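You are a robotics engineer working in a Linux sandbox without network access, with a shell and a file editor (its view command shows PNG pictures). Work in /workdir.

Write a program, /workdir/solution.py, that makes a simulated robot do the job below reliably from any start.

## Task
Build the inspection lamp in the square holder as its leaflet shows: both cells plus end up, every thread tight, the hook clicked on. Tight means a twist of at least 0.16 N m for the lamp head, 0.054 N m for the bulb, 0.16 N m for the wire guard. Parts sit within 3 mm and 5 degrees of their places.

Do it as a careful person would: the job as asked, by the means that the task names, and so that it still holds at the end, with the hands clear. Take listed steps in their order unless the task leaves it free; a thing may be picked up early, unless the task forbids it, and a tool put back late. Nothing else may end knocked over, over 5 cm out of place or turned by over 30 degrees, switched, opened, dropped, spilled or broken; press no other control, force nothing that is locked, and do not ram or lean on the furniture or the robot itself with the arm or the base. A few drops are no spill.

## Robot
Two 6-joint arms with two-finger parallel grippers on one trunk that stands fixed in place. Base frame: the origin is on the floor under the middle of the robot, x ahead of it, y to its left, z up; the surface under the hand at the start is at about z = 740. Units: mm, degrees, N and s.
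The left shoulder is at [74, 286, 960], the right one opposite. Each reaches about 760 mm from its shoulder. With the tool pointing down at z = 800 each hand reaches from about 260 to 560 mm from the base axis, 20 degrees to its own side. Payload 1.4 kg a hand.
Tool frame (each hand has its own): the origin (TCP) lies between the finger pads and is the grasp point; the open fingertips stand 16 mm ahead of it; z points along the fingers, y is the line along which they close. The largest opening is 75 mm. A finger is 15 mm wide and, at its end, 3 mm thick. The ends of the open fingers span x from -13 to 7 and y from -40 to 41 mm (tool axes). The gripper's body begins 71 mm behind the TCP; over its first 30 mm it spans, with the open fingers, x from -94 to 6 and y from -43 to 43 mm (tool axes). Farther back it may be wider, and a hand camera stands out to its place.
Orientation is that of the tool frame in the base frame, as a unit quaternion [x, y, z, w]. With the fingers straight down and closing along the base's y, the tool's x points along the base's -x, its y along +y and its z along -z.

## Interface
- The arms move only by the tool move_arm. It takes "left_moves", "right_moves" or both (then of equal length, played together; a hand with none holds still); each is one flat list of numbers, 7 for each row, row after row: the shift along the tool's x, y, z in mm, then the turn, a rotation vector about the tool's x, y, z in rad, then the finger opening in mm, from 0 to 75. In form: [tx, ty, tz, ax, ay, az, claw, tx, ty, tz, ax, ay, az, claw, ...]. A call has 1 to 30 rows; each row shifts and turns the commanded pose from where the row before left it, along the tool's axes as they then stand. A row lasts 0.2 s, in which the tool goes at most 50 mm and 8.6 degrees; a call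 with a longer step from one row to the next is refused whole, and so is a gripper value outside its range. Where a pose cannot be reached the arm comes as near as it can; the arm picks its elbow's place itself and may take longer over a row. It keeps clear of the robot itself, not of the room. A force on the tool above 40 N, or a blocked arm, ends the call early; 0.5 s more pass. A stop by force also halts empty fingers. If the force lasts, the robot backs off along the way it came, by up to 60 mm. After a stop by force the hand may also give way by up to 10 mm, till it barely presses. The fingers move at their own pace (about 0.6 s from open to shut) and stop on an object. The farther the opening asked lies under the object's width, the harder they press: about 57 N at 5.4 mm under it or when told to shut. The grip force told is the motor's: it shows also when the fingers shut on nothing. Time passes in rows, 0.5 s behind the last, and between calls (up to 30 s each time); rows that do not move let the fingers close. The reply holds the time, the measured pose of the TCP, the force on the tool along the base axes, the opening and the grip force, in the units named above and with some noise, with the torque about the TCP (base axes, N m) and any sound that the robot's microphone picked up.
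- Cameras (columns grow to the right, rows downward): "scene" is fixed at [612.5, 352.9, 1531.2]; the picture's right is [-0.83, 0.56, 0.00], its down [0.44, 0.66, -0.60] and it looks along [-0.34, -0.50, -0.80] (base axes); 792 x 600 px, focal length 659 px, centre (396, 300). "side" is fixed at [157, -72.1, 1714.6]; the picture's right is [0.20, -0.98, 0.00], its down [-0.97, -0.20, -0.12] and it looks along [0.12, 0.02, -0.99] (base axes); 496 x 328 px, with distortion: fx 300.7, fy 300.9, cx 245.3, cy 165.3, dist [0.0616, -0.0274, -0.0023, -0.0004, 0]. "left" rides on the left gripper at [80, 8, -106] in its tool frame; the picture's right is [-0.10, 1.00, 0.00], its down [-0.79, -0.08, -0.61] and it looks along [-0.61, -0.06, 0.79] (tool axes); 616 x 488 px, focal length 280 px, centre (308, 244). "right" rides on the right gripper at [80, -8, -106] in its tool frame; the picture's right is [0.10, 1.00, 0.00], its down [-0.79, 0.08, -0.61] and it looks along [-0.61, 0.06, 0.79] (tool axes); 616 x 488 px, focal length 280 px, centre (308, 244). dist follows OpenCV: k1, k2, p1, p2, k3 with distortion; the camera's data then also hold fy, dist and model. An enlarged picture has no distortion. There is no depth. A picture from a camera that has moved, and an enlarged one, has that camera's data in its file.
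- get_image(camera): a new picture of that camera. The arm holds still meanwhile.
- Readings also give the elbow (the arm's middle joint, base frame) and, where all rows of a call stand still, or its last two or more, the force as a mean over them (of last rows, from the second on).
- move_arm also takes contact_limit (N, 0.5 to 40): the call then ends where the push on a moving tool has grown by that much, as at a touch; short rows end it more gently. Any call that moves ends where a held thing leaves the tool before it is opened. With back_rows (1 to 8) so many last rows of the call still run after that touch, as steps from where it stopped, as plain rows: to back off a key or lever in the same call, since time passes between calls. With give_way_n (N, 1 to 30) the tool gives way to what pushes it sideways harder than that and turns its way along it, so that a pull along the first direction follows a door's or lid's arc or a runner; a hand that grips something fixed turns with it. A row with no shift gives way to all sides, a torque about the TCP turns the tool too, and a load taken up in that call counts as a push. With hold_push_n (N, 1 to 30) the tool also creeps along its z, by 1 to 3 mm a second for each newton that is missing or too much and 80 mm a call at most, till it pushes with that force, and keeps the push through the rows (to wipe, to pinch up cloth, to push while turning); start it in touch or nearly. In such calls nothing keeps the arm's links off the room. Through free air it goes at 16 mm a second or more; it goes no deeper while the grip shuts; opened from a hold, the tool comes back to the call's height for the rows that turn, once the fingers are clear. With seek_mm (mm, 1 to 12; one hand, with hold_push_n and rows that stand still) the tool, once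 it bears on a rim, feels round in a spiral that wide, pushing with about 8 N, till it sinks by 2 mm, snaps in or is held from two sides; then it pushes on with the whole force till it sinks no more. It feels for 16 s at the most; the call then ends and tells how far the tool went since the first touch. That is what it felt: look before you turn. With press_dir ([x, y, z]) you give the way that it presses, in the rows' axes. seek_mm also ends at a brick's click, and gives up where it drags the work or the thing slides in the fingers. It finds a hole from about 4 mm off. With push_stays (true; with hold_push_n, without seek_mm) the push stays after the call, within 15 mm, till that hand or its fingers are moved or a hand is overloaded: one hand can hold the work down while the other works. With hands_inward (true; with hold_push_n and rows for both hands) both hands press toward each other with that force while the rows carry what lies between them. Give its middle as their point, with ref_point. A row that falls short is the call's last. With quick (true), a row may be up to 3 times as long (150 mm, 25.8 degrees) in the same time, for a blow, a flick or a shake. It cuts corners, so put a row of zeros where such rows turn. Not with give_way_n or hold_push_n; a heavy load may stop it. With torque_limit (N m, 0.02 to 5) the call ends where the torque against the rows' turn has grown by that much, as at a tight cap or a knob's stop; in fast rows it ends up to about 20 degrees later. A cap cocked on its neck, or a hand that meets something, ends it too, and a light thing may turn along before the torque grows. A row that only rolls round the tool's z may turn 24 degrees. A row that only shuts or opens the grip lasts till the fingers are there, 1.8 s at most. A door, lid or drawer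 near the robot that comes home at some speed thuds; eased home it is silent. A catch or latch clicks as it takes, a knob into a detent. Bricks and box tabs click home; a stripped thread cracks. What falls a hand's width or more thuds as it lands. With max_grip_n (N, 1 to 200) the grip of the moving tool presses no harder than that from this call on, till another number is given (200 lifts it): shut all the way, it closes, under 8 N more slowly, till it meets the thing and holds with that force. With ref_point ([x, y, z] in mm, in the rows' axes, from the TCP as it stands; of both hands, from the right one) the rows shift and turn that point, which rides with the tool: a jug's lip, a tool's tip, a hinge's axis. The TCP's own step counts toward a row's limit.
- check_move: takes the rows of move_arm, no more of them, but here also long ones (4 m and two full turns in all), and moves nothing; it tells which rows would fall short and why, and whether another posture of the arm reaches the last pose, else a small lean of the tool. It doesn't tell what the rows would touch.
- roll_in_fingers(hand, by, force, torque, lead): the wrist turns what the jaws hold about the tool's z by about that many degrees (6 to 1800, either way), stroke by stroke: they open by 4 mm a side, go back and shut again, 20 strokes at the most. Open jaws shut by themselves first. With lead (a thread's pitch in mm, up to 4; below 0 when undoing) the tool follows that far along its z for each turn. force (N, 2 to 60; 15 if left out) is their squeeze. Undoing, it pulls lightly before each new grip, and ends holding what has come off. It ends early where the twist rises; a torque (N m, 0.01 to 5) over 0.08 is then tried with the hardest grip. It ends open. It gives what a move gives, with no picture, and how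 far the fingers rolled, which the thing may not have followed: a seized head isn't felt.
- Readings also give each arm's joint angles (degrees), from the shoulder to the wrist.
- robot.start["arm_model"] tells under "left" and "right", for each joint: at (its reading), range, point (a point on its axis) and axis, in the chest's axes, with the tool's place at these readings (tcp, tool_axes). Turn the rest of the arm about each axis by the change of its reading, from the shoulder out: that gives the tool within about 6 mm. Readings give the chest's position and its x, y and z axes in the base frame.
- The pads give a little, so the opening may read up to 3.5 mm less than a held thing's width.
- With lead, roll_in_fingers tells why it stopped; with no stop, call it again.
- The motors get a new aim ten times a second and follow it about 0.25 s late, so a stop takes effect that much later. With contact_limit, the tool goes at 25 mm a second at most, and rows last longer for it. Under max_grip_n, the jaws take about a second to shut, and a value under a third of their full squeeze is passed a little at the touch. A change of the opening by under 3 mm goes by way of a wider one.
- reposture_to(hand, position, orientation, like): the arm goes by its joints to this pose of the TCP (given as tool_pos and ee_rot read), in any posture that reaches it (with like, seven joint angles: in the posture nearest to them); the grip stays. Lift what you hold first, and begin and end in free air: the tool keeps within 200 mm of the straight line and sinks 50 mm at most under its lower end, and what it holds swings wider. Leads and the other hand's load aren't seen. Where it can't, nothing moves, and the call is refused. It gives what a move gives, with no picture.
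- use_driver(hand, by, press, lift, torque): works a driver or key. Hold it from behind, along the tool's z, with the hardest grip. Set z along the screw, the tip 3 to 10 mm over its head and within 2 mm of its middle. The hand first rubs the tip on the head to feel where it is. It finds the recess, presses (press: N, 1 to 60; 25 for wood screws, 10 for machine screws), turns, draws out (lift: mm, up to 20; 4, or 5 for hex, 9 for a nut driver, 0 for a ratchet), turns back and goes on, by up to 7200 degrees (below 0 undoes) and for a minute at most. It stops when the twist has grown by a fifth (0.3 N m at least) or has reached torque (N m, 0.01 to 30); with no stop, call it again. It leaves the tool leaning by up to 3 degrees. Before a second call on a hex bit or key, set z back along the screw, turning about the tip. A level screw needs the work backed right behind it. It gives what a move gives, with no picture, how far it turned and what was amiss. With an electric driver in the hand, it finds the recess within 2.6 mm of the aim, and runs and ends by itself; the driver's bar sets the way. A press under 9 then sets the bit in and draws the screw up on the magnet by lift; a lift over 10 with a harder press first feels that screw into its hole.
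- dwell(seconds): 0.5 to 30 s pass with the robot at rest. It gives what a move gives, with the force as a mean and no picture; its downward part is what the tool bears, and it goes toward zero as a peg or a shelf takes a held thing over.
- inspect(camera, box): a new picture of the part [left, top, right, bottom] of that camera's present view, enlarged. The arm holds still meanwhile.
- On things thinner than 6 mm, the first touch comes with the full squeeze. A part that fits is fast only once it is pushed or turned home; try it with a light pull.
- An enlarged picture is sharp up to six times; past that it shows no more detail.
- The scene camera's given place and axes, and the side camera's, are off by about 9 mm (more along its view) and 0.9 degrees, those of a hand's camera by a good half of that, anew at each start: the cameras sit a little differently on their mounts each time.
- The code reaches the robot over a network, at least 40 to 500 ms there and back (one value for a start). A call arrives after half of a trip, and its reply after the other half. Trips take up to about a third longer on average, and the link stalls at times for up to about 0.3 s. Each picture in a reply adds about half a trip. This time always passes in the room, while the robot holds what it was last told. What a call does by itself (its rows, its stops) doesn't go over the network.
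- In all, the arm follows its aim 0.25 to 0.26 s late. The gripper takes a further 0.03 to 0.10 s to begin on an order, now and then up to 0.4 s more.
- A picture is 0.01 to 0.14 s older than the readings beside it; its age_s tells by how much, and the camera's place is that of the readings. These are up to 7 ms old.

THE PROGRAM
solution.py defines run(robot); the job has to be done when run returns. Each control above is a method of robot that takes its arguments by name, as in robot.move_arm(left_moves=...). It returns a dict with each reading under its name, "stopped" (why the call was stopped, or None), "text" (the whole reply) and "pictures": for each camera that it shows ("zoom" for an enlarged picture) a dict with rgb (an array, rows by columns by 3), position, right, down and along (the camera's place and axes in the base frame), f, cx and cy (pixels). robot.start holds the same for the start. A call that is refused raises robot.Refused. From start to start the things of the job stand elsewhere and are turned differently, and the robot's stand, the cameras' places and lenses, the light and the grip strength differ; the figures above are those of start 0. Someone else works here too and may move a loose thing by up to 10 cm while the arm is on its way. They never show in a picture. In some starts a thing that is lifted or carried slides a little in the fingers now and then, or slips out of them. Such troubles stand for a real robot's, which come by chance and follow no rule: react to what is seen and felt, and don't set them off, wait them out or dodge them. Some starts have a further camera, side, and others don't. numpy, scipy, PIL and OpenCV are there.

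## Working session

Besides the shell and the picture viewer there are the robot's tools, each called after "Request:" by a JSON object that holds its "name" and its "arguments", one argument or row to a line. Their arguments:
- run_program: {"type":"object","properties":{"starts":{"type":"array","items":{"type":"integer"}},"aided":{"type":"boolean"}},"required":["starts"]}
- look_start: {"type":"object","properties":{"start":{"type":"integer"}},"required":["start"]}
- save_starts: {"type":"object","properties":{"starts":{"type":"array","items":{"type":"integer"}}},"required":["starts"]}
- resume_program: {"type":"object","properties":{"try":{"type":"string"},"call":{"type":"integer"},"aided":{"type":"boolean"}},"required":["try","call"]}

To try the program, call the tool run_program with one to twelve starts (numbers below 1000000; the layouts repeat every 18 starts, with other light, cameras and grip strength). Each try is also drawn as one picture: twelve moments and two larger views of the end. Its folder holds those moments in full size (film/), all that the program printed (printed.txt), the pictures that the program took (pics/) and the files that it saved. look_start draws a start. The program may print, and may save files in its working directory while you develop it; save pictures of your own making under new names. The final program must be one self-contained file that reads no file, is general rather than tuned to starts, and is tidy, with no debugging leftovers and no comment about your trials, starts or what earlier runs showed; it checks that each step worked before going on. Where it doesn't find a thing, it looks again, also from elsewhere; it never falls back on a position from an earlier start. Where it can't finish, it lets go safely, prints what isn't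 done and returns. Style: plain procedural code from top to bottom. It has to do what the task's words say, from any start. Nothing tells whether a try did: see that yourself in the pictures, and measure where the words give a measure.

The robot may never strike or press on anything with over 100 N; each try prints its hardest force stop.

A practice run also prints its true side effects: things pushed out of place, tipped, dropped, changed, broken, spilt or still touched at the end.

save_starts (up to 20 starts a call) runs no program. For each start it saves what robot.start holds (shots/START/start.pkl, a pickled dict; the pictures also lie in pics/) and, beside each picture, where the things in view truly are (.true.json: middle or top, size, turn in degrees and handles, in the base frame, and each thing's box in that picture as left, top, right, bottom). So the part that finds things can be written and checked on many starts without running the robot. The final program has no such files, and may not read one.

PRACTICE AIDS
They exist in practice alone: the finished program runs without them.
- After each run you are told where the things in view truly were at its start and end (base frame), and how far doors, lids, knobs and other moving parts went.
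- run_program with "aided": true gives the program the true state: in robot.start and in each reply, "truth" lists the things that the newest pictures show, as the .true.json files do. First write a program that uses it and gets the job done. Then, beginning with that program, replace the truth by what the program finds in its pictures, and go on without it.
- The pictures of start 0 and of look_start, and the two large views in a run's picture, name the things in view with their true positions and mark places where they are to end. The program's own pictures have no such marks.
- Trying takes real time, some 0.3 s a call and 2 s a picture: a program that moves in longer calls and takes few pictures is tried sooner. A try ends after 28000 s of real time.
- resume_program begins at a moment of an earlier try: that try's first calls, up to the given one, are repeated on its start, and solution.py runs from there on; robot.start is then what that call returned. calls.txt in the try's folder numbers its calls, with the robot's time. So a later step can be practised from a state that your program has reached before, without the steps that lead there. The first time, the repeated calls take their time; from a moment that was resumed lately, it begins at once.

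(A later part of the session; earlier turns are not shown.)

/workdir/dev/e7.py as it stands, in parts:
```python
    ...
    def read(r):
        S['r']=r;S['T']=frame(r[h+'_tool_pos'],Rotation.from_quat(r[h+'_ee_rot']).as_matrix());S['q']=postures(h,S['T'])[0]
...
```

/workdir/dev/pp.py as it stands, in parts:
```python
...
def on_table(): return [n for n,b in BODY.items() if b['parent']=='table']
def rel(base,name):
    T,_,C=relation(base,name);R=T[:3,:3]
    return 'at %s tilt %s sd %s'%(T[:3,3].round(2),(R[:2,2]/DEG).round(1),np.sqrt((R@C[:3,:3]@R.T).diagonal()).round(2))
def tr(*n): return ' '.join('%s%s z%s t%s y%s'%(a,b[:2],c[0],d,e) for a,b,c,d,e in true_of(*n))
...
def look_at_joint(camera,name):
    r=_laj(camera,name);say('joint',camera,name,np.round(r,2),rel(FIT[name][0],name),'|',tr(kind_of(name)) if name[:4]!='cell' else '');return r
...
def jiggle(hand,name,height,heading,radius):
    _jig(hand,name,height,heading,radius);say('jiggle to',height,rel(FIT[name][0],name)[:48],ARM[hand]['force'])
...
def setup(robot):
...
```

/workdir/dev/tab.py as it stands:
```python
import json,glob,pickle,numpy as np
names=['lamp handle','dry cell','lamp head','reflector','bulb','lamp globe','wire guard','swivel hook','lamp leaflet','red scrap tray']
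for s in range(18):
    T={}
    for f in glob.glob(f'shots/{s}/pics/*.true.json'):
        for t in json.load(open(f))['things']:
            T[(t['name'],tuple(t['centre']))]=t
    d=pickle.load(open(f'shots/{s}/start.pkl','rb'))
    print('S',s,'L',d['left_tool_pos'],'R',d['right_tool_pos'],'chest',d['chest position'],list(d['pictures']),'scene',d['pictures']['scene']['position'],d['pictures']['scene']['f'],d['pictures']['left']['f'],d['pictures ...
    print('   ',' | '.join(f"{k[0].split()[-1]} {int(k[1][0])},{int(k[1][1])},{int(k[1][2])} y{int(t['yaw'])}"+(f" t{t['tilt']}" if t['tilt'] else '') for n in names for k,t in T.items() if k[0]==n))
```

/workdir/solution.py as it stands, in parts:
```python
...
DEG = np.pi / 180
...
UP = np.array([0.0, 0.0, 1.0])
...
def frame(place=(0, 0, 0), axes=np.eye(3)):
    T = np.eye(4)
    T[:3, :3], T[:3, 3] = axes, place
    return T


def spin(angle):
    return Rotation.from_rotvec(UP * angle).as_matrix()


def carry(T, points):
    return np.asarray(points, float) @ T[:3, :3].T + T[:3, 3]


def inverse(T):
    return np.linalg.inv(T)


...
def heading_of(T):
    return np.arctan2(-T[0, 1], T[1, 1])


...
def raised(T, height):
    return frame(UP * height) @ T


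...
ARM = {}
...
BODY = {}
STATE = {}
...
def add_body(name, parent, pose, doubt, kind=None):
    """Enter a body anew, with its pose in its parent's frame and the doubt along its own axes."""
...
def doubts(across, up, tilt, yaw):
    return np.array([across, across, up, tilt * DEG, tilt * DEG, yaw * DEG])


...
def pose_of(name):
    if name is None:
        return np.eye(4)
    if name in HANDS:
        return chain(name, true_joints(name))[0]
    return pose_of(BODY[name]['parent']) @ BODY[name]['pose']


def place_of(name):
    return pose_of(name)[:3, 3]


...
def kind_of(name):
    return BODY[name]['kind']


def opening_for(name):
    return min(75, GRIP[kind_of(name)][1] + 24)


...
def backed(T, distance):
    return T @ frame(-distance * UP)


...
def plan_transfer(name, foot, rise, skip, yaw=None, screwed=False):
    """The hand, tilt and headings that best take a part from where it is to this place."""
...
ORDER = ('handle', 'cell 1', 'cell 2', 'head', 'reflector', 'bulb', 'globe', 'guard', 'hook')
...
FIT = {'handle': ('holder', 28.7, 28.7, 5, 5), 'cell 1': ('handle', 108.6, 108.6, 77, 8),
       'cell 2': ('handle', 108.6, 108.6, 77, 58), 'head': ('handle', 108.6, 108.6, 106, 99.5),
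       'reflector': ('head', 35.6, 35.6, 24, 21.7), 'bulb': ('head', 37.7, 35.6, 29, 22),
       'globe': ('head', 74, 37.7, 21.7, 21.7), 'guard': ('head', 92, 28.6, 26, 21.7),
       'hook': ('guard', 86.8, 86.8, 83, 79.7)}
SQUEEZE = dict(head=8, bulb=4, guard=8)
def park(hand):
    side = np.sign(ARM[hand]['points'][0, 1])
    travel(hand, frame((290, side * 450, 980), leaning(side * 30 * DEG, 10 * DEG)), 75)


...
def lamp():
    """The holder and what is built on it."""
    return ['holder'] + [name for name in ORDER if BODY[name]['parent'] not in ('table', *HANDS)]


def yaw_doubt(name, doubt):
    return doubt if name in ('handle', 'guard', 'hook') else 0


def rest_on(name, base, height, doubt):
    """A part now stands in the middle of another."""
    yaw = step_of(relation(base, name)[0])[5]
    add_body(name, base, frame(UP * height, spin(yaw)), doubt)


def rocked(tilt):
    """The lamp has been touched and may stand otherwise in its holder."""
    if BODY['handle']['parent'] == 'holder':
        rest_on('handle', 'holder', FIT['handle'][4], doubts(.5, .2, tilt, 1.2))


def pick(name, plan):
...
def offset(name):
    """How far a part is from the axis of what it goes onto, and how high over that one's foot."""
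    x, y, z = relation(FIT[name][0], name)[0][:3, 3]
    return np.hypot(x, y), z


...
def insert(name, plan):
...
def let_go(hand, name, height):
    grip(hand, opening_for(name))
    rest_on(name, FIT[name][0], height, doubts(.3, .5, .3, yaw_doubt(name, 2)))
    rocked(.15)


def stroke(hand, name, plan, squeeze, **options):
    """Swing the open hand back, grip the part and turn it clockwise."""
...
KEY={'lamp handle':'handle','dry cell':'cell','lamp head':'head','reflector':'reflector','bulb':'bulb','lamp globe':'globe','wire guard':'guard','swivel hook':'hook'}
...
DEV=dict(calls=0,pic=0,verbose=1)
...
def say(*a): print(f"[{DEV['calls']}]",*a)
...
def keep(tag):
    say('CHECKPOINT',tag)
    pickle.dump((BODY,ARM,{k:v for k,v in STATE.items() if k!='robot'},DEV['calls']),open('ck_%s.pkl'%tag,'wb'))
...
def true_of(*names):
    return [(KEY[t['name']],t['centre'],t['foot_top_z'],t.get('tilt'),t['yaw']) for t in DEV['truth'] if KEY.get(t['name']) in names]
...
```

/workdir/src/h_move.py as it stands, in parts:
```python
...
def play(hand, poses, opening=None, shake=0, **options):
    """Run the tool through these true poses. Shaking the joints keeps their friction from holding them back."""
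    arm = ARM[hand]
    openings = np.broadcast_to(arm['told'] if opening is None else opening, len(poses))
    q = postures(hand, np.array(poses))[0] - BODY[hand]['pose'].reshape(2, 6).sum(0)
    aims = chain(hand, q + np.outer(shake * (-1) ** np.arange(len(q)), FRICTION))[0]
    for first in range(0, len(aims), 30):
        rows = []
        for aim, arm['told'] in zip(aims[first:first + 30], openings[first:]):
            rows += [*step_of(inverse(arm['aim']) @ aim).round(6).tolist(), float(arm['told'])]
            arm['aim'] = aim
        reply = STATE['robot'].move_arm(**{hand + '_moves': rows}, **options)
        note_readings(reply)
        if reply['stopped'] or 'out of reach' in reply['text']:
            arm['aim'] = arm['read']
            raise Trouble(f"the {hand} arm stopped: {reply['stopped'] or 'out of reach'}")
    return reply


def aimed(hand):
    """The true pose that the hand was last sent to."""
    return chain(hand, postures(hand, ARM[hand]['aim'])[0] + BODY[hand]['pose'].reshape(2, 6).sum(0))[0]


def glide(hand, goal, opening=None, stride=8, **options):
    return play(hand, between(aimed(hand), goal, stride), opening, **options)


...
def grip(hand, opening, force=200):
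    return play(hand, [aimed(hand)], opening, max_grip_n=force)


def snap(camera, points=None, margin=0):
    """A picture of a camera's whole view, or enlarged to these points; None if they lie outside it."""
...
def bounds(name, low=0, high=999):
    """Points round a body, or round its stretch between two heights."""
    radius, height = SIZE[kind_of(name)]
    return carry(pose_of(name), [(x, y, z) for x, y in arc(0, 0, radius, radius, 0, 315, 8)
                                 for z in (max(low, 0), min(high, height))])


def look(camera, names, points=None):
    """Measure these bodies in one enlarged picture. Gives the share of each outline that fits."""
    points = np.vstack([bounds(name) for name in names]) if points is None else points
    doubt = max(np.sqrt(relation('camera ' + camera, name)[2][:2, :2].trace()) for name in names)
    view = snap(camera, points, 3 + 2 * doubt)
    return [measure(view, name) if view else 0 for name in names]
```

```bash
cd /workdir; cat src/j_steps.py; cat dev/dbg.py dev/pp.py dev/q5.py dev/mk.sh
```

```text
# ---------------------------------------------------------------- the steps

ORDER = ('handle', 'cell 1', 'cell 2', 'head', 'reflector', 'bulb', 'globe', 'guard', 'hook')
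# What each part goes onto and, over that one's foot, the heights of the part's foot: where it clears all,
# where it meets the narrow place, where it has got in far enough to be let go, and where it ends.
FIT = {'handle': ('holder', 28.7, 28.7, 5, 5), 'cell 1': ('handle', 108.6, 108.6, 77, 8),
       'cell 2': ('handle', 108.6, 108.6, 77, 58), 'head': ('handle', 108.6, 108.6, 106, 99.5),
       'reflector': ('head', 35.6, 35.6, 24, 21.7), 'bulb': ('head', 37.7, 35.6, 29, 22),
       'globe': ('head', 74, 37.7, 21.7, 21.7), 'guard': ('head', 92, 28.6, 26, 21.7),
       'hook': ('guard', 86.8, 86.8, 83, 79.7)}
SQUEEZE = dict(head=8, bulb=4, guard=8)


def park(hand):
    side = np.sign(ARM[hand]['points'][0, 1])
    travel(hand, frame((290, side * 450, 980), leaning(side * 30 * DEG, 10 * DEG)), 75)


def take_turn(hand):
    if STATE.get('busy') not in (None, hand):
        park(STATE['busy'])
    STATE['busy'] = hand


def lamp():
    """The holder and what is built on it."""
    return ['holder'] + [name for name in ORDER if BODY[name]['parent'] not in ('table', *HANDS)]


def yaw_doubt(name, doubt):
    return doubt if name in ('handle', 'guard', 'hook') else 0


def rest_on(name, base, height, doubt):
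    """A part now stands in the middle of another."""
    yaw = step_of(relation(base, name)[0])[5]
    add_body(name, base, frame(UP * height, spin(yaw)), doubt)


def rocked(tilt):
    """The lamp has been touched and may stand otherwise in its holder."""
    if BODY['handle']['parent'] == 'holder':
        rest_on('handle', 'holder', FIT['handle'][4], doubts(.5, .2, tilt, 1.2))


def pick(name, plan):
    hand, heading, tilt = plan['hand'], plan['pick'], plan['tilt']
    take_turn(hand)
    travel(hand, backed(grip_pose(name, place_of(name), heading, tilt), 60), opening_for(name))
    for short in (7, 0, 0, 0):
        if look(hand, [name])[0] < .35:
            raise Trouble(f'the {name} is not where it was')
        goal = grip_pose(name, place_of(name) + UP * short, heading, tilt)
        if not short and np.linalg.norm(place_of(hand) - goal[:3, 3]) < 1.8:
            break
        settle(hand, goal)
    grip(hand, 0, GRIP[kind_of(name)][2])
    hand_over(name, hand, doubts(1.5, 1, 2, yaw_doubt(name, 3)))
    glide(hand, raised(aimed(hand), 25))
    if look(hand, [name])[0] < .35:
        raise Trouble(f'the {name} is not in the hand')


def over(name, base, height, heading):
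    """The tool's pose that has its load upright on the axis of the base, at this height."""
    B, tool = pose_of(base) @ frame(UP * height), inverse(BODY[name]['pose'])
    yaw = heading - heading_of(B @ tool)
    if name == 'handle':
        yaw = np.round(yaw / (90 * DEG)) * 90 * DEG
    return B @ frame(axes=spin(yaw)) @ tool


def offset(name):
    """How far a part is from the axis of what it goes onto, and how high over that one's foot."""
    x, y, z = relation(FIT[name][0], name)[0][:3, 3]
    return np.hypot(x, y), z


def look_at_joint(camera, name):
    base, _, mouth, _, _ = FIT[name]
    below = [base] + (['handle'] if base == 'head' else [])
    return look(camera, [name] + below, np.r_[bounds(name), bounds(base, mouth - 36)])


def jiggle(hand, name, height, heading, radius):
    """Lower the load with a small circling and shaking, so that it finds its way in."""
    goal = over(name, FIT[name][0], height, heading)
    start = raised(goal, aimed(hand)[2, 3] - goal[2, 3])
    way = between(start, goal, max(.55, (start - goal)[2, 3] / 28))
    fade = np.minimum(1, np.arange(len(way))[::-1] / 4)
    way[:, :2, 3] += radius * fade[:, None] * np.array([spin(k * 50 * DEG)[:2, 0] for k in range(len(way))])
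    play(hand, way, shake=1.8 * fade)


def insert(name, plan):
    hand, heading = plan['hand'], plan['put']
    base, clear, mouth, inside, _ = FIT[name]
    travel(hand, over(name, base, clear + 18, heading))
    loosen(name, doubts(1.5, 1.5, 2, 0))
    if look_at_joint(hand, name)[0] < .35:
        raise Trouble(f'the {name} is not in the hand')
    if clear > mouth + 5:
        settle(hand, over(name, base, clear + 3, heading))
        look_at_joint(hand, name)
    for attempt in range(6):
        for _ in range(4):
            settle(hand, over(name, base, mouth + 5, heading))
            loosen(name, doubts(.1, .1, .1, 0))
            look_at_joint(hand, name)
            if offset(name)[0] < 1.5:
                break
        jiggle(hand, name, max(inside - 5, mouth - 10), heading, .3 + .3 * attempt)
        if inside < mouth - 6 and offset(name)[1] < mouth - 3:
            jiggle(hand, name, inside - (4 if FIT[name][4] > inside - 1 else 0), heading, .3)
        rocked(.8)
        loosen(name, doubts(.5, .5, 1, 0))
        look_at_joint(hand, name)
        if offset(name)[1] < min(inside + 3, (inside + mouth) / 2):
            return
        glide(hand, raised(aimed(hand), mouth + 9 - max(inside - 5, mouth - 10)), stride=4)
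        rocked(.15)
    raise Trouble(f'the {name} does not go in')


def let_go(hand, name, height):
    grip(hand, opening_for(name))
    rest_on(name, FIT[name][0], height, doubts(.3, .5, .3, yaw_doubt(name, 2)))
    rocked(.15)


def stroke(hand, name, plan, squeeze, **options):
    """Swing the open hand back, grip the part and turn it clockwise."""
    foot, (first, last) = place_of(name), plan['swing']
    now = heading_of(aimed(hand))
    back = np.linspace(now, first, 2 + int(abs(first - now) / (8.3 * DEG)))[1:]
    forth = np.linspace(first, last, 2 + int((first - last) / (8.3 * DEG)))
    play(hand, [grip_pose(name, foot + UP * 1.5, heading, plan['tilt']) for heading in back], opening_for(name))
    grip(hand, 0, squeeze)
    return play(hand, [grip_pose(name, foot - UP * 2.5, heading, plan['tilt']) for heading in forth], **options)

np.set_printoptions(precision=2,suppress=True,linewidth=200)
def overlay(view,name=None,im=None,col=(255,0,255),shape=None,T=None,others=None):
    im=view['rgb'].copy() if im is None else im
    if T is None: T=relation(view['camera'],name)[0]
    if shape is None: shape=shape_of(name);others=in_the_way(view['camera'],name)
    dots=outline(shape,T,4*np.linalg.norm(T[:3,3])/view['f'],others or ())
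    uv,_,ok=in_picture(view,T,dots)
    for u,v in np.round(uv[ok]).astype(int): im[v,u]=col
    return im
KEY={'lamp handle':'handle','dry cell':'cell','lamp head':'head','reflector':'reflector','bulb':'bulb','lamp globe':'globe','wire guard':'guard','swivel hook':'hook'}
import pickle,os,sys,time
DEV=dict(calls=0,pic=0,verbose=1)
class Spy:
    def __init__(s,r): s.r=r;s.start=r.start;s.Refused=r.Refused
    def __getattr__(s,n):
        def f(**k):
            r=getattr(s.r,n)(**k);DEV['calls']+=1;DEV['last']=r
            if r.get('truth'): DEV['truth']=r['truth']
            if 'time_s' in r: DEV['t']=r['time_s']
            snd=[l for l in r['text'].split('\n') if not l.startswith(('left_','right_','chest','time_s','left joints','right joints','truth'))]
            if n not in('inspect','get_image') and snd and any(snd): say('  text:',' | '.join(snd)[:300])
            return r
        return f
def say(*a): print(f"[{DEV['calls']}]",*a)
_measure=measure
def measure(view,name,*a,**k):
    before=relation(view['camera'],name)[0];pre=pickle.dumps(BODY);r=_measure(view,name,*a,**k)
    if 'n' not in view: DEV['pic']+=1;view['n']=DEV['calls'];view['dbg']=view['rgb'].copy();view['log']=[]
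    after=relation(view['camera'],name)[0]
    d=step_of(inverse(before)@after)*[1,1,1,57.3,57.3,57.3]
    if DEV['verbose']: say('   see',view['camera'][7:],name,'%.2f'%r,'moved',d.round(1))
    overlay(view,name,view['dbg'],(255,0,255) if r>=.35 else (255,255,0))
    view['log'].append((name,r,pre))
    if DEV.get('save',1):
        cv2.imwrite('v%04d.jpg'%view['n'],view['dbg'][:,:,::-1],[1,92])
    return r
_snap=snap
def snap(camera,*a,**k):
    view=_snap(camera,*a,**k)
    if view is not None and DEV.get('save',1):
        pickle.dump(dict(png=cv2.imencode('.png',view['rgb'])[1],f=view['f'],centre=view['centre'],camera=camera,BODY=BODY,ARM=ARM,cov=STATE['cov'].astype(np.float64),truth=DEV.get('truth')),open('s%04d.pkl'%DEV['calls'],'wb'))
    return view
def keep(tag):
    say('CHECKPOINT',tag)
    pickle.dump((BODY,ARM,{k:v for k,v in STATE.items() if k!='robot'},DEV['calls']),open('ck_%s.pkl'%tag,'wb'))
def restore(robot,run,tag):
    b,a,s,c=pickle.load(open(f'/workdir/runs/{run}/ck_{tag}.pkl','rb'));BODY.update(b);ARM.update(a);STATE.update(s,robot=Spy(robot));DEV['calls']=c
def load_view(fn):
    d=pickle.load(open(fn,'rb'));BODY.clear();BODY.update(d['BODY']);ARM.update(d['ARM']);STATE['cov']=d['cov'];DEV['truth']=d['truth']
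    return view_of(d['camera'],dict(rgb=cv2.imdecode(d['png'],1),f=d['f'],cx=d['centre'][0]+.5,cy=d['centre'][1]+.5))
def true_of(*names):
    return [(KEY[t['name']],t['centre'],t['foot_top_z'],t.get('tilt'),t['yaw']) for t in DEV['truth'] if KEY.get(t['name']) in names]
def from_truth(robot):
    n=0
    for t in robot.start['truth']:
        k=KEY.get(t['name'])
        if k:
            if k=='cell': n+=1
            add_body(k if k!='cell' else f'cell {n}','table',frame([*t['centre'][:2],t['foot_top_z'][0]-740],spin(t['yaw']*DEG)),doubts(1,.1,.1,2 if k in('handle','guard','hook') else 0))
        if t['name']=='red scrap tray':
            add_body('holder','table',frame([t['centre'][0]+100,t['centre'][1]-358,0]),doubts(3,.1,.1,1))
            add_body('stand','table',frame([t['centre'][0]-5,t['centre'][1]-448,0]),doubts(5,.1,.1,1))
_print=print
def print(*a,**k):
    with open('log.txt','a') as f: _print(*a,**k,file=f)
    if DEV.get('echo',1): _print(*a,**k)
DEV['echo']=0
def on_table(): return [n for n,b in BODY.items() if b['parent']=='table']
def rel(base,name):
    T,_,C=relation(base,name);R=T[:3,:3]
    return 'at %s tilt %s sd %s'%(T[:3,3].round(2),(R[:2,2]/DEG).round(1),np.sqrt((R@C[:3,:3]@R.T).diagonal()).round(2))
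def tr(*n): return ' '.join('%s%s z%s t%s y%s'%(a,b[:2],c[0],d,e) for a,b,c,d,e in true_of(*n))
_laj=look_at_joint
def look_at_joint(camera,name):
    r=_laj(camera,name);say('joint',camera,name,np.round(r,2),rel(FIT[name][0],name),'|',tr(kind_of(name)) if name[:4]!='cell' else '');return r
_jig=jiggle
def jiggle(hand,name,height,heading,radius):
    _jig(hand,name,height,heading,radius);say('jiggle to',height,rel(FIT[name][0],name)[:48],ARM[hand]['force'])
_grip=grip
def grip(hand,opening,force=200):
    r=_grip(hand,opening,force)
    if not opening and DEV.get('sg',1): say('gripped',ARM[hand]['opening'],r[hand+'_gripper_force'])
    return r
def setup(robot):
    begin(Spy(robot));from_truth(robot);DEV['verbose']=0
    for h in HANDS:
        v=snap(h,carry(pose_of(h),[(7,-55,-30),(7,55,-30),(7,0,16),(-30,0,-20)]),12);print(h,measure(v,'fingers '+h))
    for h in HANDS: park(h)
    v=snap('scene');print([(n,round(float(measure(v,n,.45)),2)) for n in on_table()])
    for h in HANDS:
        s=1 if h=='left' else -1
        hx,hy,_=place_of('holder')
        for dx,dy,z,dh,t in((-60,s*130,960,-10,25),(-20,s*40,930,25,35)):
            p=np.array([min(hx+dx,430),hy+dy,z]);travel(h,frame(p,leaning(outward(h,p)+s*dh*DEG,t*DEG)))
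            v=snap(h)
            for n in sorted(on_table(),key=lambda n:n not in('holder','handle','head')): measure(v,n,.45)
        park(h)
    keep('survey');DEV['verbose']=1
def report(hand,r,k,name):
    say('STROKE',k,'Mz',r[hand+'_torque'][2],'lag %.2f'%((step_of(inverse(ARM[hand]['read'])@ARM[hand]['aim'])[3:]@ARM[hand]['read'][:3,:3].T/DEG)[2]),'F',r[hand+'_contact_force'],'w',ARM[hand]['opening'],r[hand+'_gripper_force'])
def screw(name,plan):
    hand=plan['hand'];base=FIT[name][0];DEV['sg']=0
    P=frame(place_of(name));A=aimed(hand);a=plan['swing'][1]-heading_of(A)
    grip(hand,0,SQUEEZE[name])
    play(hand,[P@frame(axes=spin(x))@inverse(P)@A for x in np.linspace(0,a,2+int(abs(a)/(7*DEG)))[1:]])
    let_go(hand,name,offset(name)[1]);last=None;still=0;squeeze=SQUEEZE[name];ladder=[]
    for k in range(40):
        rocked(.15);rest_on(name,base,offset(name)[1]-(.5 if not still else 0),doubts(.1,.7,.15,yaw_doubt(name,30)))
        look(hand,[name,'handle','holder'] if name=='head' else [name,'head','handle'],np.r_[bounds(name),bounds('handle',20 if name=='head' else 80)])
        t=true_of(name);y=t[0][4] if t else None;say('   after',rel(base,name),tr(name))
        if last is not None and y is not None and abs((y-last+180)%360-180)<20: still+=1
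        last=y
        if still>=2:
            if not ladder and still==2: ladder=list(DEV['ladder'][name])
            if not ladder: break
            squeeze=ladder.pop(0);still+=1
        r=stroke(hand,name,plan,squeeze);report(hand,r,(k,squeeze),name);grip(hand,opening_for(name))
    DEV['sg']=1
def run(robot):
    setup(robot)
    k=int(abs(robot.start['left_tool_pos'][0])*10)%2;say('variant',k)
    DEV['ladder']=[dict(head=(14,),bulb=(6,),guard=(14,22,35,60)),dict(head=(14,22,35,60),bulb=(6,9,14,22),guard=(14,))][k]
    for name in ORDER:
        base,clear,mouth,inside,seat=FIT[name]
        plan=plan_transfer(name,carry(pose_of(base),UP*seat if name[:4]!='cell' else UP*inside),clear+18-(seat if name[:4]!='cell' else inside),lamp(),0 if name=='handle' else None,name in SQUEEZE)
        say('=====',name,plan['hand'],np.array([plan['tilt'],plan['pick'],plan['put'],*plan['swing']])/DEG,'t',DEV['t'])
        hand=plan['hand'];pick(name,plan)
        try: insert(name,plan)
        except Trouble as e:
            say('TROUBLE',e)
            if 'go in' not in str(e): return
            jiggle(hand,name,inside-5,plan['put'],.5)
        if name in SQUEEZE: screw(name,plan)
        else:
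            if name=='hook':
                for j in range(10):
                    r=glide(hand,raised(aimed(hand),-4),stride=1.5);say('push',rel(base,name)[:48],ARM[hand]['force'])
                    if 'click' in r['text']: break
                look_at_joint(hand,name);glide(hand,raised(aimed(hand),4*j+6),stride=3)
            let_go(hand,name,seat)
        glide(hand,backed(aimed(hand),60))
        if name[:4]!='cell': look_at_joint(hand,name);look_at_joint('scene',name)
        keep(name.replace(' ',''))
    park(hand);look('scene',lamp());say(tr(*KEY.values()))
#!/bin/sh
cd /workdir; cat src/*.py > dev/core.py; cat dev/core.py dev/dbg.py > dev/lib.py
if [ -n "$1" ]; then cd dev; cat lib.py "$@" > ../solution.py; fi
```

```bash
cd /workdir; for s in 10 4; do echo "=== $s"; grep -v "  see" runs/016_start$s/log.txt | sed -n '/===== head/,$p' | cut -c1-260; done
```

```text
=== 10
[86] ===== head left [ 25.   -17.44 -37.42  22.58 -97.42] t 194.3
[96] gripped 51.4 22.5
[100] joint left head [0.74 0.8 ] at [ -0.88   3.44 124.26] tilt [ 0.3 -0.6] sd [0.23 0.2  0.29] | head[464.0, -6.0] z869.0 t1 y116.0
[102] joint left head [0.74 0.83] at [ -2.45  -0.3  112.42] tilt [ 0.4 -0.1] sd [0.24 0.2  0.34] | head[463.0, -10.0] z858.0 t0 y115.0
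[104] joint left head [0.73 0.82] at [ -0.5    0.   112.14] tilt [ 0.1 -0.4] sd [0.22 0.19 0.31] | head[465.0, -10.0] z857.0 t0 y116.0
[105] jiggle to 101 at [ -0.17  -0.14 105.95] tilt [-0.1  0.2] sd [1 [2.2 0.  2.2]
[106] joint left head [0.75 0.88] at [  0.39  -0.29 105.9 ] tilt [ 0.3 -0.2] sd [0.31 0.29 0.41] | head[465.0, -9.0] z851.0 t0 y115.0
[110]    after at [ -0.03   0.   106.03] tilt [0.1 0.1] sd [0.07 0.09 0.23] head[465.0, -10.0] z851.0 t0 y56.0
[113] STROKE (0, 8) Mz 0.1 lag -0.40 F [-3.3, 2.0, -0.2] w 51.4 8.8
[115]    after at [ -0.02   0.01 105.4 ] tilt [ 0.1 -0. ] sd [0.07 0.09 0.24] head[465.0, -10.0] z850.0 t0 y-63.0
[118] STROKE (1, 8) Mz 0.08 lag -0.36 F [-5.1, 1.9, 1.1] w 51.4 6.3
[120]    after at [ -0.08   0.01 105.12] tilt [-0.  -0.1] sd [0.07 0.09 0.23] head[465.0, -10.0] z849.0 t0 y178.0
[123] STROKE (2, 8) Mz 0.08 lag -0.55 F [3.4, -3.5, 2.0] w 51.4 7.2
[125]    after at [ -0.03   0.02 104.38] tilt [ 0.1 -0. ] sd [0.07 0.09 0.23] head[465.0, -10.0] z849.0 t0 y58.0
[128] STROKE (3, 8) Mz 0.09 lag -0.58 F [2.6, -1.3, -0.1] w 51.2 7.1
[130]    after at [ -0.04   0.02 103.78] tilt [ 0.1 -0.1] sd [0.07 0.09 0.23] head[465.0, -10.0] z848.0 t0 y-61.0
[133] STROKE (4, 8) Mz 0.06 lag -0.54 F [-4.1, 1.5, 0.6] w 51.4 6.7
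[135]    after at [ -0.06   0.02 103.07] tilt [ 0.  -0.1] sd [0.07 0.09 0.22] head[465.0, -10.0] z847.0 t0 y180.0
[138] STROKE (5, 8) Mz 0.03 lag -0.29 F [-7.2, 3.2, -0.2] w 51.4 7.2
[140]    after at [ -0.02   0.02 102.27] tilt [ 0.1 -0.1] sd [0.07 0.09 0.23] head[465.0, -10.0] z847.0 t0 y60.0
[143] STROKE (6, 8) Mz 0.02 lag -0.31 F [-6.5, 4.6, -0.5] w 51.2 6.2
[145]    after at [  0.     0.01 101.66] tilt [ 0.1 -0. ] sd [0.07 0.09 0.23] head[465.0, -10.0] z846.0 t0 y-60.0
[148] STROKE (7, 8) Mz 0.07 lag -0.72 F [-6.2, 3.1, 0.2] w 51.2 6.3
[150]    after at [  0.01   0.01 101.  ] tilt [ 0.2 -0. ] sd [0.07 0.09 0.23] head[465.0, -10.0] z845.0 t0 y-179.0
[153] STROKE (8, 8) Mz 0.17 lag -0.86 F [0.5, -0.6, 0.0] w 51.1 5.4
[155]    after at [ -0.03   0.02 100.57] tilt [ 0.1 -0.1] sd [0.07 0.09 0.22] head[465.0, -10.0] z845.0 t0 y114.0
[158] STROKE (9, 8) Mz 0.14 lag -0.85 F [-1.2, -0.9, 0.4] w 51.7 7.5
[160]    after at [ -0.03   0.   100.57] tilt [ 0. -0.] sd [0.07 0.09 0.22] head[465.0, -10.0] z845.0 t0 y114.0
[163]   text: stopped in row 16 (left hand): the held thing left the tool; the commanded pose is now the measured one
=== 4
[83] ===== head left [ 35.   -11.87 -34.29  25.71 -94.29] t 168.1
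[90] gripped 50.7 21.7
[94] joint left head [0.78 0.79] at [ -5.96  -2.5  121.81] tilt [0.8 1.1] sd [0.25 0.3  0.24] | head[512.0, -4.0] z866.0 t1 y-24.0
[96] joint left head [0.78 0.65] at [ -1.7   -0.34 108.74] tilt [0.2 0.5] sd [0.36 0.41 0.34] | head[514.0, -8.0] z854.0 t0 y-24.0
[98] joint left head [0.77 0.51] at [ -1.11  -1.48 112.97] tilt [0.1 0.8] sd [0.26 0.33 0.25] | head[513.0, -9.0] z859.0 t0 y-24.0
[100] joint left head [0.78 0.76] at [  0.82  -0.25 110.82] tilt [ 0.4 -0.2] sd [0.23 0.29 0.22] | head[514.0, -10.0] z856.0 t1 y-24.0
[101] jiggle to 101 at [  1.42   0.03 104.96] tilt [-0.1 -0.1] sd [1 [-0.5  0.7  0.4]
[102] joint left head [0.79 0.87] at [  0.6    0.56 104.9 ] tilt [0.3 0.4] sd [0.43 0.53 0.46] | head[515.0, -10.0] z851.0 t0 y-24.0
[106]    after at [ -0.01  -0.06 104.84] tilt [-0.1  0.1] sd [0.1  0.07 0.18] head[515.0, -10.0] z851.0 t0 y-84.0
[109] STROKE (0, 8) Mz 0.07 lag -0.43 F [-1.3, 0.4, 0.2] w 51.2 7.1
[111]    after at [ -0.03  -0.04 104.48] tilt [-0.  0.] sd [0.1  0.07 0.18] head[515.0, -10.0] z850.0 t0 y158.0
[114] STROKE (1, 8) Mz 0.02 lag -0.59 F [-7.1, 2.6, -0.8] w 51.4 7.3
[116]    after at [  0.02  -0.09 104.65] tilt [-0.2  0.2] sd [0.1  0.07 0.17] head[515.0, -10.0] z849.0 t0 y38.0
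[119] STROKE (2, 8) Mz 0.07 lag -0.56 F [-8.9, 3.4, 0.4] w 50.9 7.0
[121]    after at [  0.01  -0.07 104.27] tilt [-0.1  0.1] sd [0.1  0.07 0.17] head[515.0, -10.0] z849.0 t0 y-81.0
[124] STROKE (3, 8) Mz 0.08 lag -0.49 F [3.0, -2.5, 1.7] w 51.0 6.1
[126]    after at [  0.01  -0.09 104.01] tilt [-0.1  0.2] sd [0.1  0.08 0.18] head[515.0, -10.0] z848.0 t0 y161.0
[129] STROKE (4, 8) Mz 0.06 lag -0.30 F [-9.2, 3.0, 0.7] w 51.4 8.0
[131]    after at [ -0.    -0.1  103.06] tilt [-0.1  0.2] sd [0.1  0.08 0.21] head[515.0, -10.0] z847.0 t0 y41.0
[134] STROKE (5, 8) Mz 0.06 lag -0.46 F [-9.4, 4.2, -0.3] w 51.0 7.4
[136]    after at [  0.01  -0.09 102.42] tilt [-0.1  0.2] sd [0.1  0.08 0.2 ] head[515.0, -10.0] z847.0 t0 y-78.0
[139] STROKE (6, 8) Mz 0.1 lag -0.35 F [-5.7, 2.9, -0.1] w 50.7 7.2
[141]    after at [  0.01  -0.1  101.81] tilt [-0.1  0.2] sd [0.1  0.08 0.2 ] head[515.0, -10.0] z846.0 t0 y163.0
[144] STROKE (7, 8) Mz 0.07 lag -0.74 F [-5.9, 2.9, -0.3] w 51.2 8.5
[146]    after at [  0.01  -0.07 101.06] tilt [-0.1  0.1] sd [0.1  0.07 0.2 ] head[515.0, -10.0] z845.0 t0 y44.0
[149] STROKE (8, 8) Mz 0.32 lag -1.34 F [-8.0, 2.3, -0.1] w 51.5 8.3
[151]    after at [  0.03  -0.07 100.79] tilt [-0.1  0.1] sd [0.1  0.07 0.21] head[515.0, -10.0] z845.0 t0 y-26.0
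[154]   text: stopped in row 14 (left hand): the held thing left the tool; the commanded pose is now the measured one
```

```bash
cd /workdir; echo "=== 7"; sed -n '/===== head/,$p' runs/016_start7/log.txt | cut -c1-220 | head -40; ls runs/016_start10 | head -20; ls runs/016_start10/film
```

```text
=== 7
[91] ===== head left [  25.    -12.32  -49.55   10.45 -109.55] t 214.0
[94]    see left head 0.82 moved [ 1.2  2.  -4.5  0.5 -0.1  0.2]
[96]    see left head 0.83 moved [ 1.6  1.7 -1.6  0.1 -0.1  0.2]
[98]    see left head 0.83 moved [ 1.   0.2 -0.5 -0.1 -0.1  0.1]
[99] gripped 51.2 21.0
[101]    see left head 0.76 moved [-0.1  0.1 -0.1 -0.   0.  -0. ]
[102]   text: stopped in row 13 (left hand): the held thing left the tool; the commanded pose is now the measured one
[102] TROUBLE the left arm stopped: stopped in row 13 (left hand): the held thing left the tool; the commanded pose is now the measured one
calls.txt
ck_cell1.pkl
ck_cell2.pkl
ck_handle.pkl
ck_survey.pkl
film
film.png
log.txt
pics
printed.txt
s0001.pkl
s0002.pkl
s0005.pkl
s0007.pkl
s0009.pkl
s0012.pkl
s0014.pkl
s0017.pkl
s0019.pkl
s0021.pkl
00_0s.png
01_14s.png
02_43s.png
03_64s.png
04_87s.png
05_108s.png
06_142s.png
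07_171s.png
08_206s.png
09_248s.png
10_314s.png
11_370s.png
```

View /workdir/runs/016_start7/film.png

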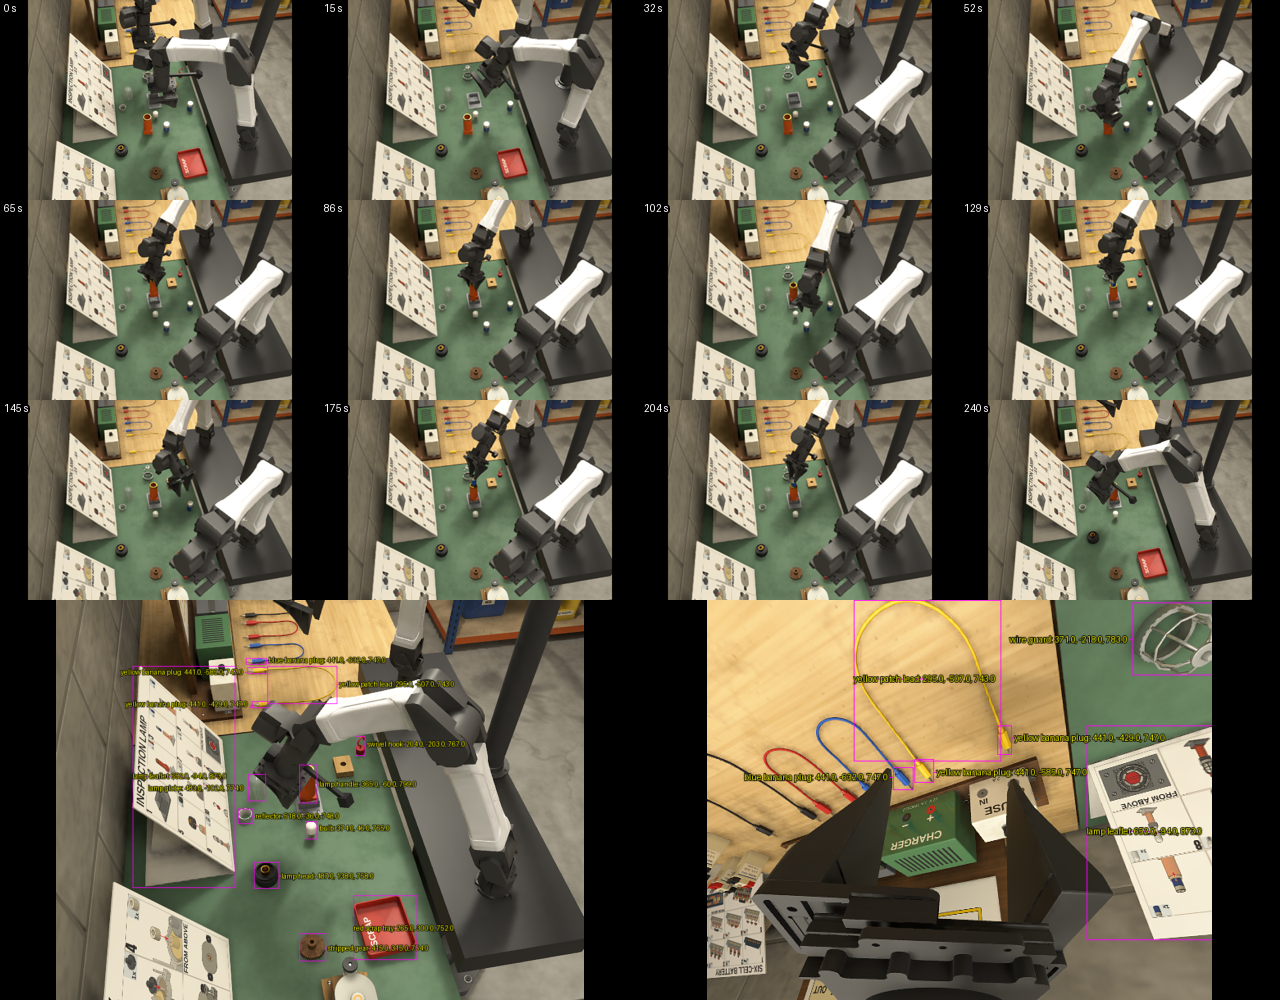

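```bash
cd /workdir; tail -5 runs/016_start7/calls.txt | cut -c1-300; cat runs/016_start7/printed.txt | tail; for s in 13 11 16; do echo "=== $s"; grep -v "  see" runs/016_start$s/log.txt | sed -n '/===== head/,$p' | cut -c1-200 | tail -7; done
```

```text
98 232.4 s inspect
99 234.8 s move_arm
100 236.3 s move_arm
101 236.5 s inspect
102 240.2 s move_arm
=== 13
[141] STROKE (5, 8) Mz 0.02 lag -0.19 F [0.9, -1.5, -1.1] w 51.3 7.1
[143]    after at [  0.04  -0.02 101.86] tilt [-0.3 -0.1] sd [0.07 0.09 0.21] head[415.0, 90.0] z847.0 t0 y105.0
[146] STROKE (6, 8) Mz 0.04 lag 0.01 F [-4.2, -7.7, 0.0] w 51.3 6.3
[148]    after at [  0.01  -0.01 101.13] tilt [-0.2 -0.1] sd [0.07 0.09 0.21] head[415.0, 90.0] z846.0 t0 y-15.0
[151] STROKE (7, 8) Mz 0.1 lag -0.06 F [-3.8, -7.9, -0.4] w 51.0 7.1
[153]    after at [  0.04  -0.02 100.75] tilt [-0.3 -0. ] sd [0.07 0.09 0.21] head[415.0, 90.0] z845.0 t0 y-135.0
[156]   text: stopped in row 16 (right hand): the held thing left the tool; the commanded pose is now the measured one
=== 11
[149] STROKE (8, 8) Mz 0.2 lag -0.69 F [-5.9, 6.0, 0.9] w 50.7 4.6
[151]    after at [ 0.05 -0.02 99.41] tilt [-0.1  0.1] sd [0.09 0.08 0.23] head[365.0, -110.0] z845.0 t0 y-172.0
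[154] STROKE (9, 8) Mz 0.15 lag -0.73 F [-4.2, 3.1, 0.3] w 51.2 6.7
[156]    after at [ 0.03 -0.05 99.38] tilt [-0.1  0.1] sd [0.09 0.08 0.22] head[365.0, -110.0] z845.0 t0 y-173.0
[159] STROKE (10, 8) Mz 0.12 lag -0.44 F [-2.3, 0.9, 0.7] w 50.4 3.2
[161]    after at [ 0.03 -0.02 99.56] tilt [-0.   0.1] sd [0.09 0.08 0.22] head[365.0, -110.0] z845.0 t0 y-172.0
[164]   text: stopped in row 16 (left hand): the held thing left the tool; the commanded pose is now the measured one
=== 16
[147] STROKE (8, 8) Mz 0.39 lag -1.23 F [-1.4, -0.7, 0.9] w 51.5 8.4
[149]    after at [ -0.02   0.02 100.68] tilt [ 0. -0.] sd [0.07 0.09 0.23] head[465.0, 40.0] z845.0 t0 y-117.0
[152] STROKE (9, 8) Mz 0.17 lag -0.49 F [-2.1, -0.4, -0.7] w 49.2 7.7
[154]    after at [ -0.02  -0.03 100.27] tilt [0.1 0.1] sd [0.07 0.09 0.23] head[465.0, 40.0] z845.0 t0 y-116.0
[157] STROKE (10, 8) Mz 0.09 lag -0.19 F [-3.3, 0.0, 0.3] w 49.0 4.0
[159]    after at [  0.03   0.   100.54] tilt [0. 0.] sd [0.07 0.09 0.23] head[465.0, 40.0] z845.0 t0 y-116.0
[162]   text: stopped in row 15 (left hand): the held thing left the tool; the commanded pose is now the measured one
```

```bash
cd /workdir; python3 - <<'E'
import re
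p='src/h_move.py';s=open(p).read()
s=s.replace("""            arm['aim'] = arm['read']
            raise Trouble""","""            arm['aim'] = arm['read']
            if reply['stopped'] and ('torque_limit' in options or 'contact_limit' in options):
                break
            raise Trouble""")
open(p,'w').write(s)
E
cat > dev/q6.py <<'E'
import traceback
def report(hand,r,k,name):
    say('STROKE',k,'Mz',r[hand+'_torque'][2],'head %.0f'%(heading_of(pose_of(hand))/DEG),'F',r[hand+'_contact_force'],'w',ARM[hand]['opening'],r[hand+'_gripper_force'],'STOP' if r['stopped'] else '')
LIM=dict(head=.1,bulb=.03,guard=.1)
def screw(name,plan):
    hand=plan['hand'];base=FIT[name][0];DEV['sg']=0
    P=frame(place_of(name));A=aimed(hand);a=plan['swing'][1]-heading_of(A)
    grip(hand,0,SQUEEZE[name])
    r=play(hand,[P@frame(axes=spin(x))@inverse(P)@A for x in np.linspace(0,a,2+int(abs(a)/(7*DEG)))[1:]],torque_limit=LIM[name]);report(hand,r,'first',name)
    let_go(hand,name,offset(name)[1]);last=None;still=0;squeeze=SQUEEZE[name];ladder=None
    for k in range(40):
        rocked(.15);rest_on(name,base,offset(name)[1]-(.5 if not still else 0),doubts(.1,.7,.15,yaw_doubt(name,30)))
        look(hand,[name,'handle','holder'] if name=='head' else [name,'head','handle'],np.r_[bounds(name),bounds('handle',20 if name=='head' else 80)])
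        t=true_of(name);y=t[0][4] if t else None;say('   after',rel(base,name),tr(name))
        if last is not None and y is not None and abs((y-last+180)%360-180)<8: still+=1
        last=y
        if still>=1:
            if ladder is None: ladder=list(DEV['ladder'][name])
            if not ladder: break
            squeeze=ladder.pop(0)
            m=np.mean(plan['swing']);p=dict(plan,swing=(m+8*DEG,m-8*DEG))
            try:
                r=stroke(hand,name,p,squeeze);r=play(hand,[aimed(hand)]*4);report(hand,r,(k,squeeze),name)
            except Trouble as e: say('T',e)
            grip(hand,opening_for(name));r=play(hand,[aimed(hand)]*4);report(hand,r,'open',name)
        else:
            r=stroke(hand,name,plan,squeeze,torque_limit=LIM[name]);report(hand,r,(k,squeeze),name);grip(hand,opening_for(name))
    DEV['sg']=1
def one(name):
    base,clear,mouth,inside,seat=FIT[name]
    plan=plan_transfer(name,carry(pose_of(base),UP*seat if name[:4]!='cell' else UP*inside),clear+18-(seat if name[:4]!='cell' else inside),lamp(),0 if name=='handle' else None,name in SQUEEZE)
    say('=====',name,plan['hand'],np.array([plan['tilt'],plan['pick'],plan['put'],*plan['swing']])/DEG,'t',DEV['t'],place_of(name))
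    hand=plan['hand'];pick(name,plan)
    try: insert(name,plan)
    except Trouble as e:
        say('TROUBLE',e)
        if 'go in' not in str(e): raise
        jiggle(hand,name,inside-5,plan['put'],.5)
    if name in SQUEEZE: screw(name,plan)
    else:
        if name=='hook':
            for j in range(10):
                r=glide(hand,raised(aimed(hand),-4),stride=1.5);say('push',rel(base,name)[:48],ARM[hand]['force'])
                if 'click' in r['text']: break
            look_at_joint(hand,name);glide(hand,raised(aimed(hand),4*j+6),stride=3)
        let_go(hand,name,seat)
    glide(hand,backed(aimed(hand),60))
    if name[:4]!='cell': look_at_joint(hand,name);look_at_joint('scene',name)
    keep(name.replace(' ',''))
def refind(name):
    hand=STATE['busy'];say('LOST',name,'hand at',place_of(hand),'part would be',place_of(name),'w',ARM[hand]['opening'])
    BODY[name]['parent']='table';BODY[name]['pose']=frame((0,0,0))
    grip(hand,75);glide(hand,raised(aimed(hand),20));park(hand);STATE['busy']=None
    snap('scene');say('NOW',tr(kind_of(name)))
    c=[t for t in true_of(kind_of(name)) if t[2][0]<742 and all(np.hypot(*(place_of(o)[:2]-t[1][:2]))>15 for o in on_table() if o!=name)]
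    if not c or (c[0][3] or 0)>10: raise RuntimeError('not upright')
    add_body(name,'table',frame([*c[0][1][:2],0],spin(c[0][4]*DEG)),doubts(1.5,.1,.1,yaw_doubt(name,2)))
def run(robot):
    try:
        setup(robot)
        k=int(abs(robot.start['left_tool_pos'][0])*10)%3;say('variant',k)
        DEV['ladder']=[dict(head=(8,14),bulb=(4,6),guard=(8,14,22,35,60)),dict(head=(8,14,22,35,60),bulb=(4,6),guard=(8,14)),dict(head=(8,14),bulb=(4,6,9,14,22,35),guard=(8,14))][k]
        for name in ORDER:
            for att in range(3):
                try: one(name);break
                except Trouble as e:
                    say('TROUBLE',e)
                    if 'left the tool' in str(e) or 'not where' in str(e): refind(name)
                    else: raise
        park(STATE['busy']);look('scene',lamp());say(tr(*KEY.values()))
    except Exception: say(traceback.format_exc()[-600:])
E
cd dev; ./mk.sh pp.py q6.py; python3 -c "import ast;ast.parse(open('../solution.py').read())"; python3 tab.py
```

```text
Traceback (most recent call last):
  File "/workdir/dev/tab.py", line 8, in <module>
    d=pickle.load(open(f'shots/{s}/start.pkl','rb'))
                  ~~~~^^^^^^^^^^^^^^^^^^^^^^^^^^^^^
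FileNotFoundError: [Errno 2] No such file or directory: 'shots/0/start.pkl'
```

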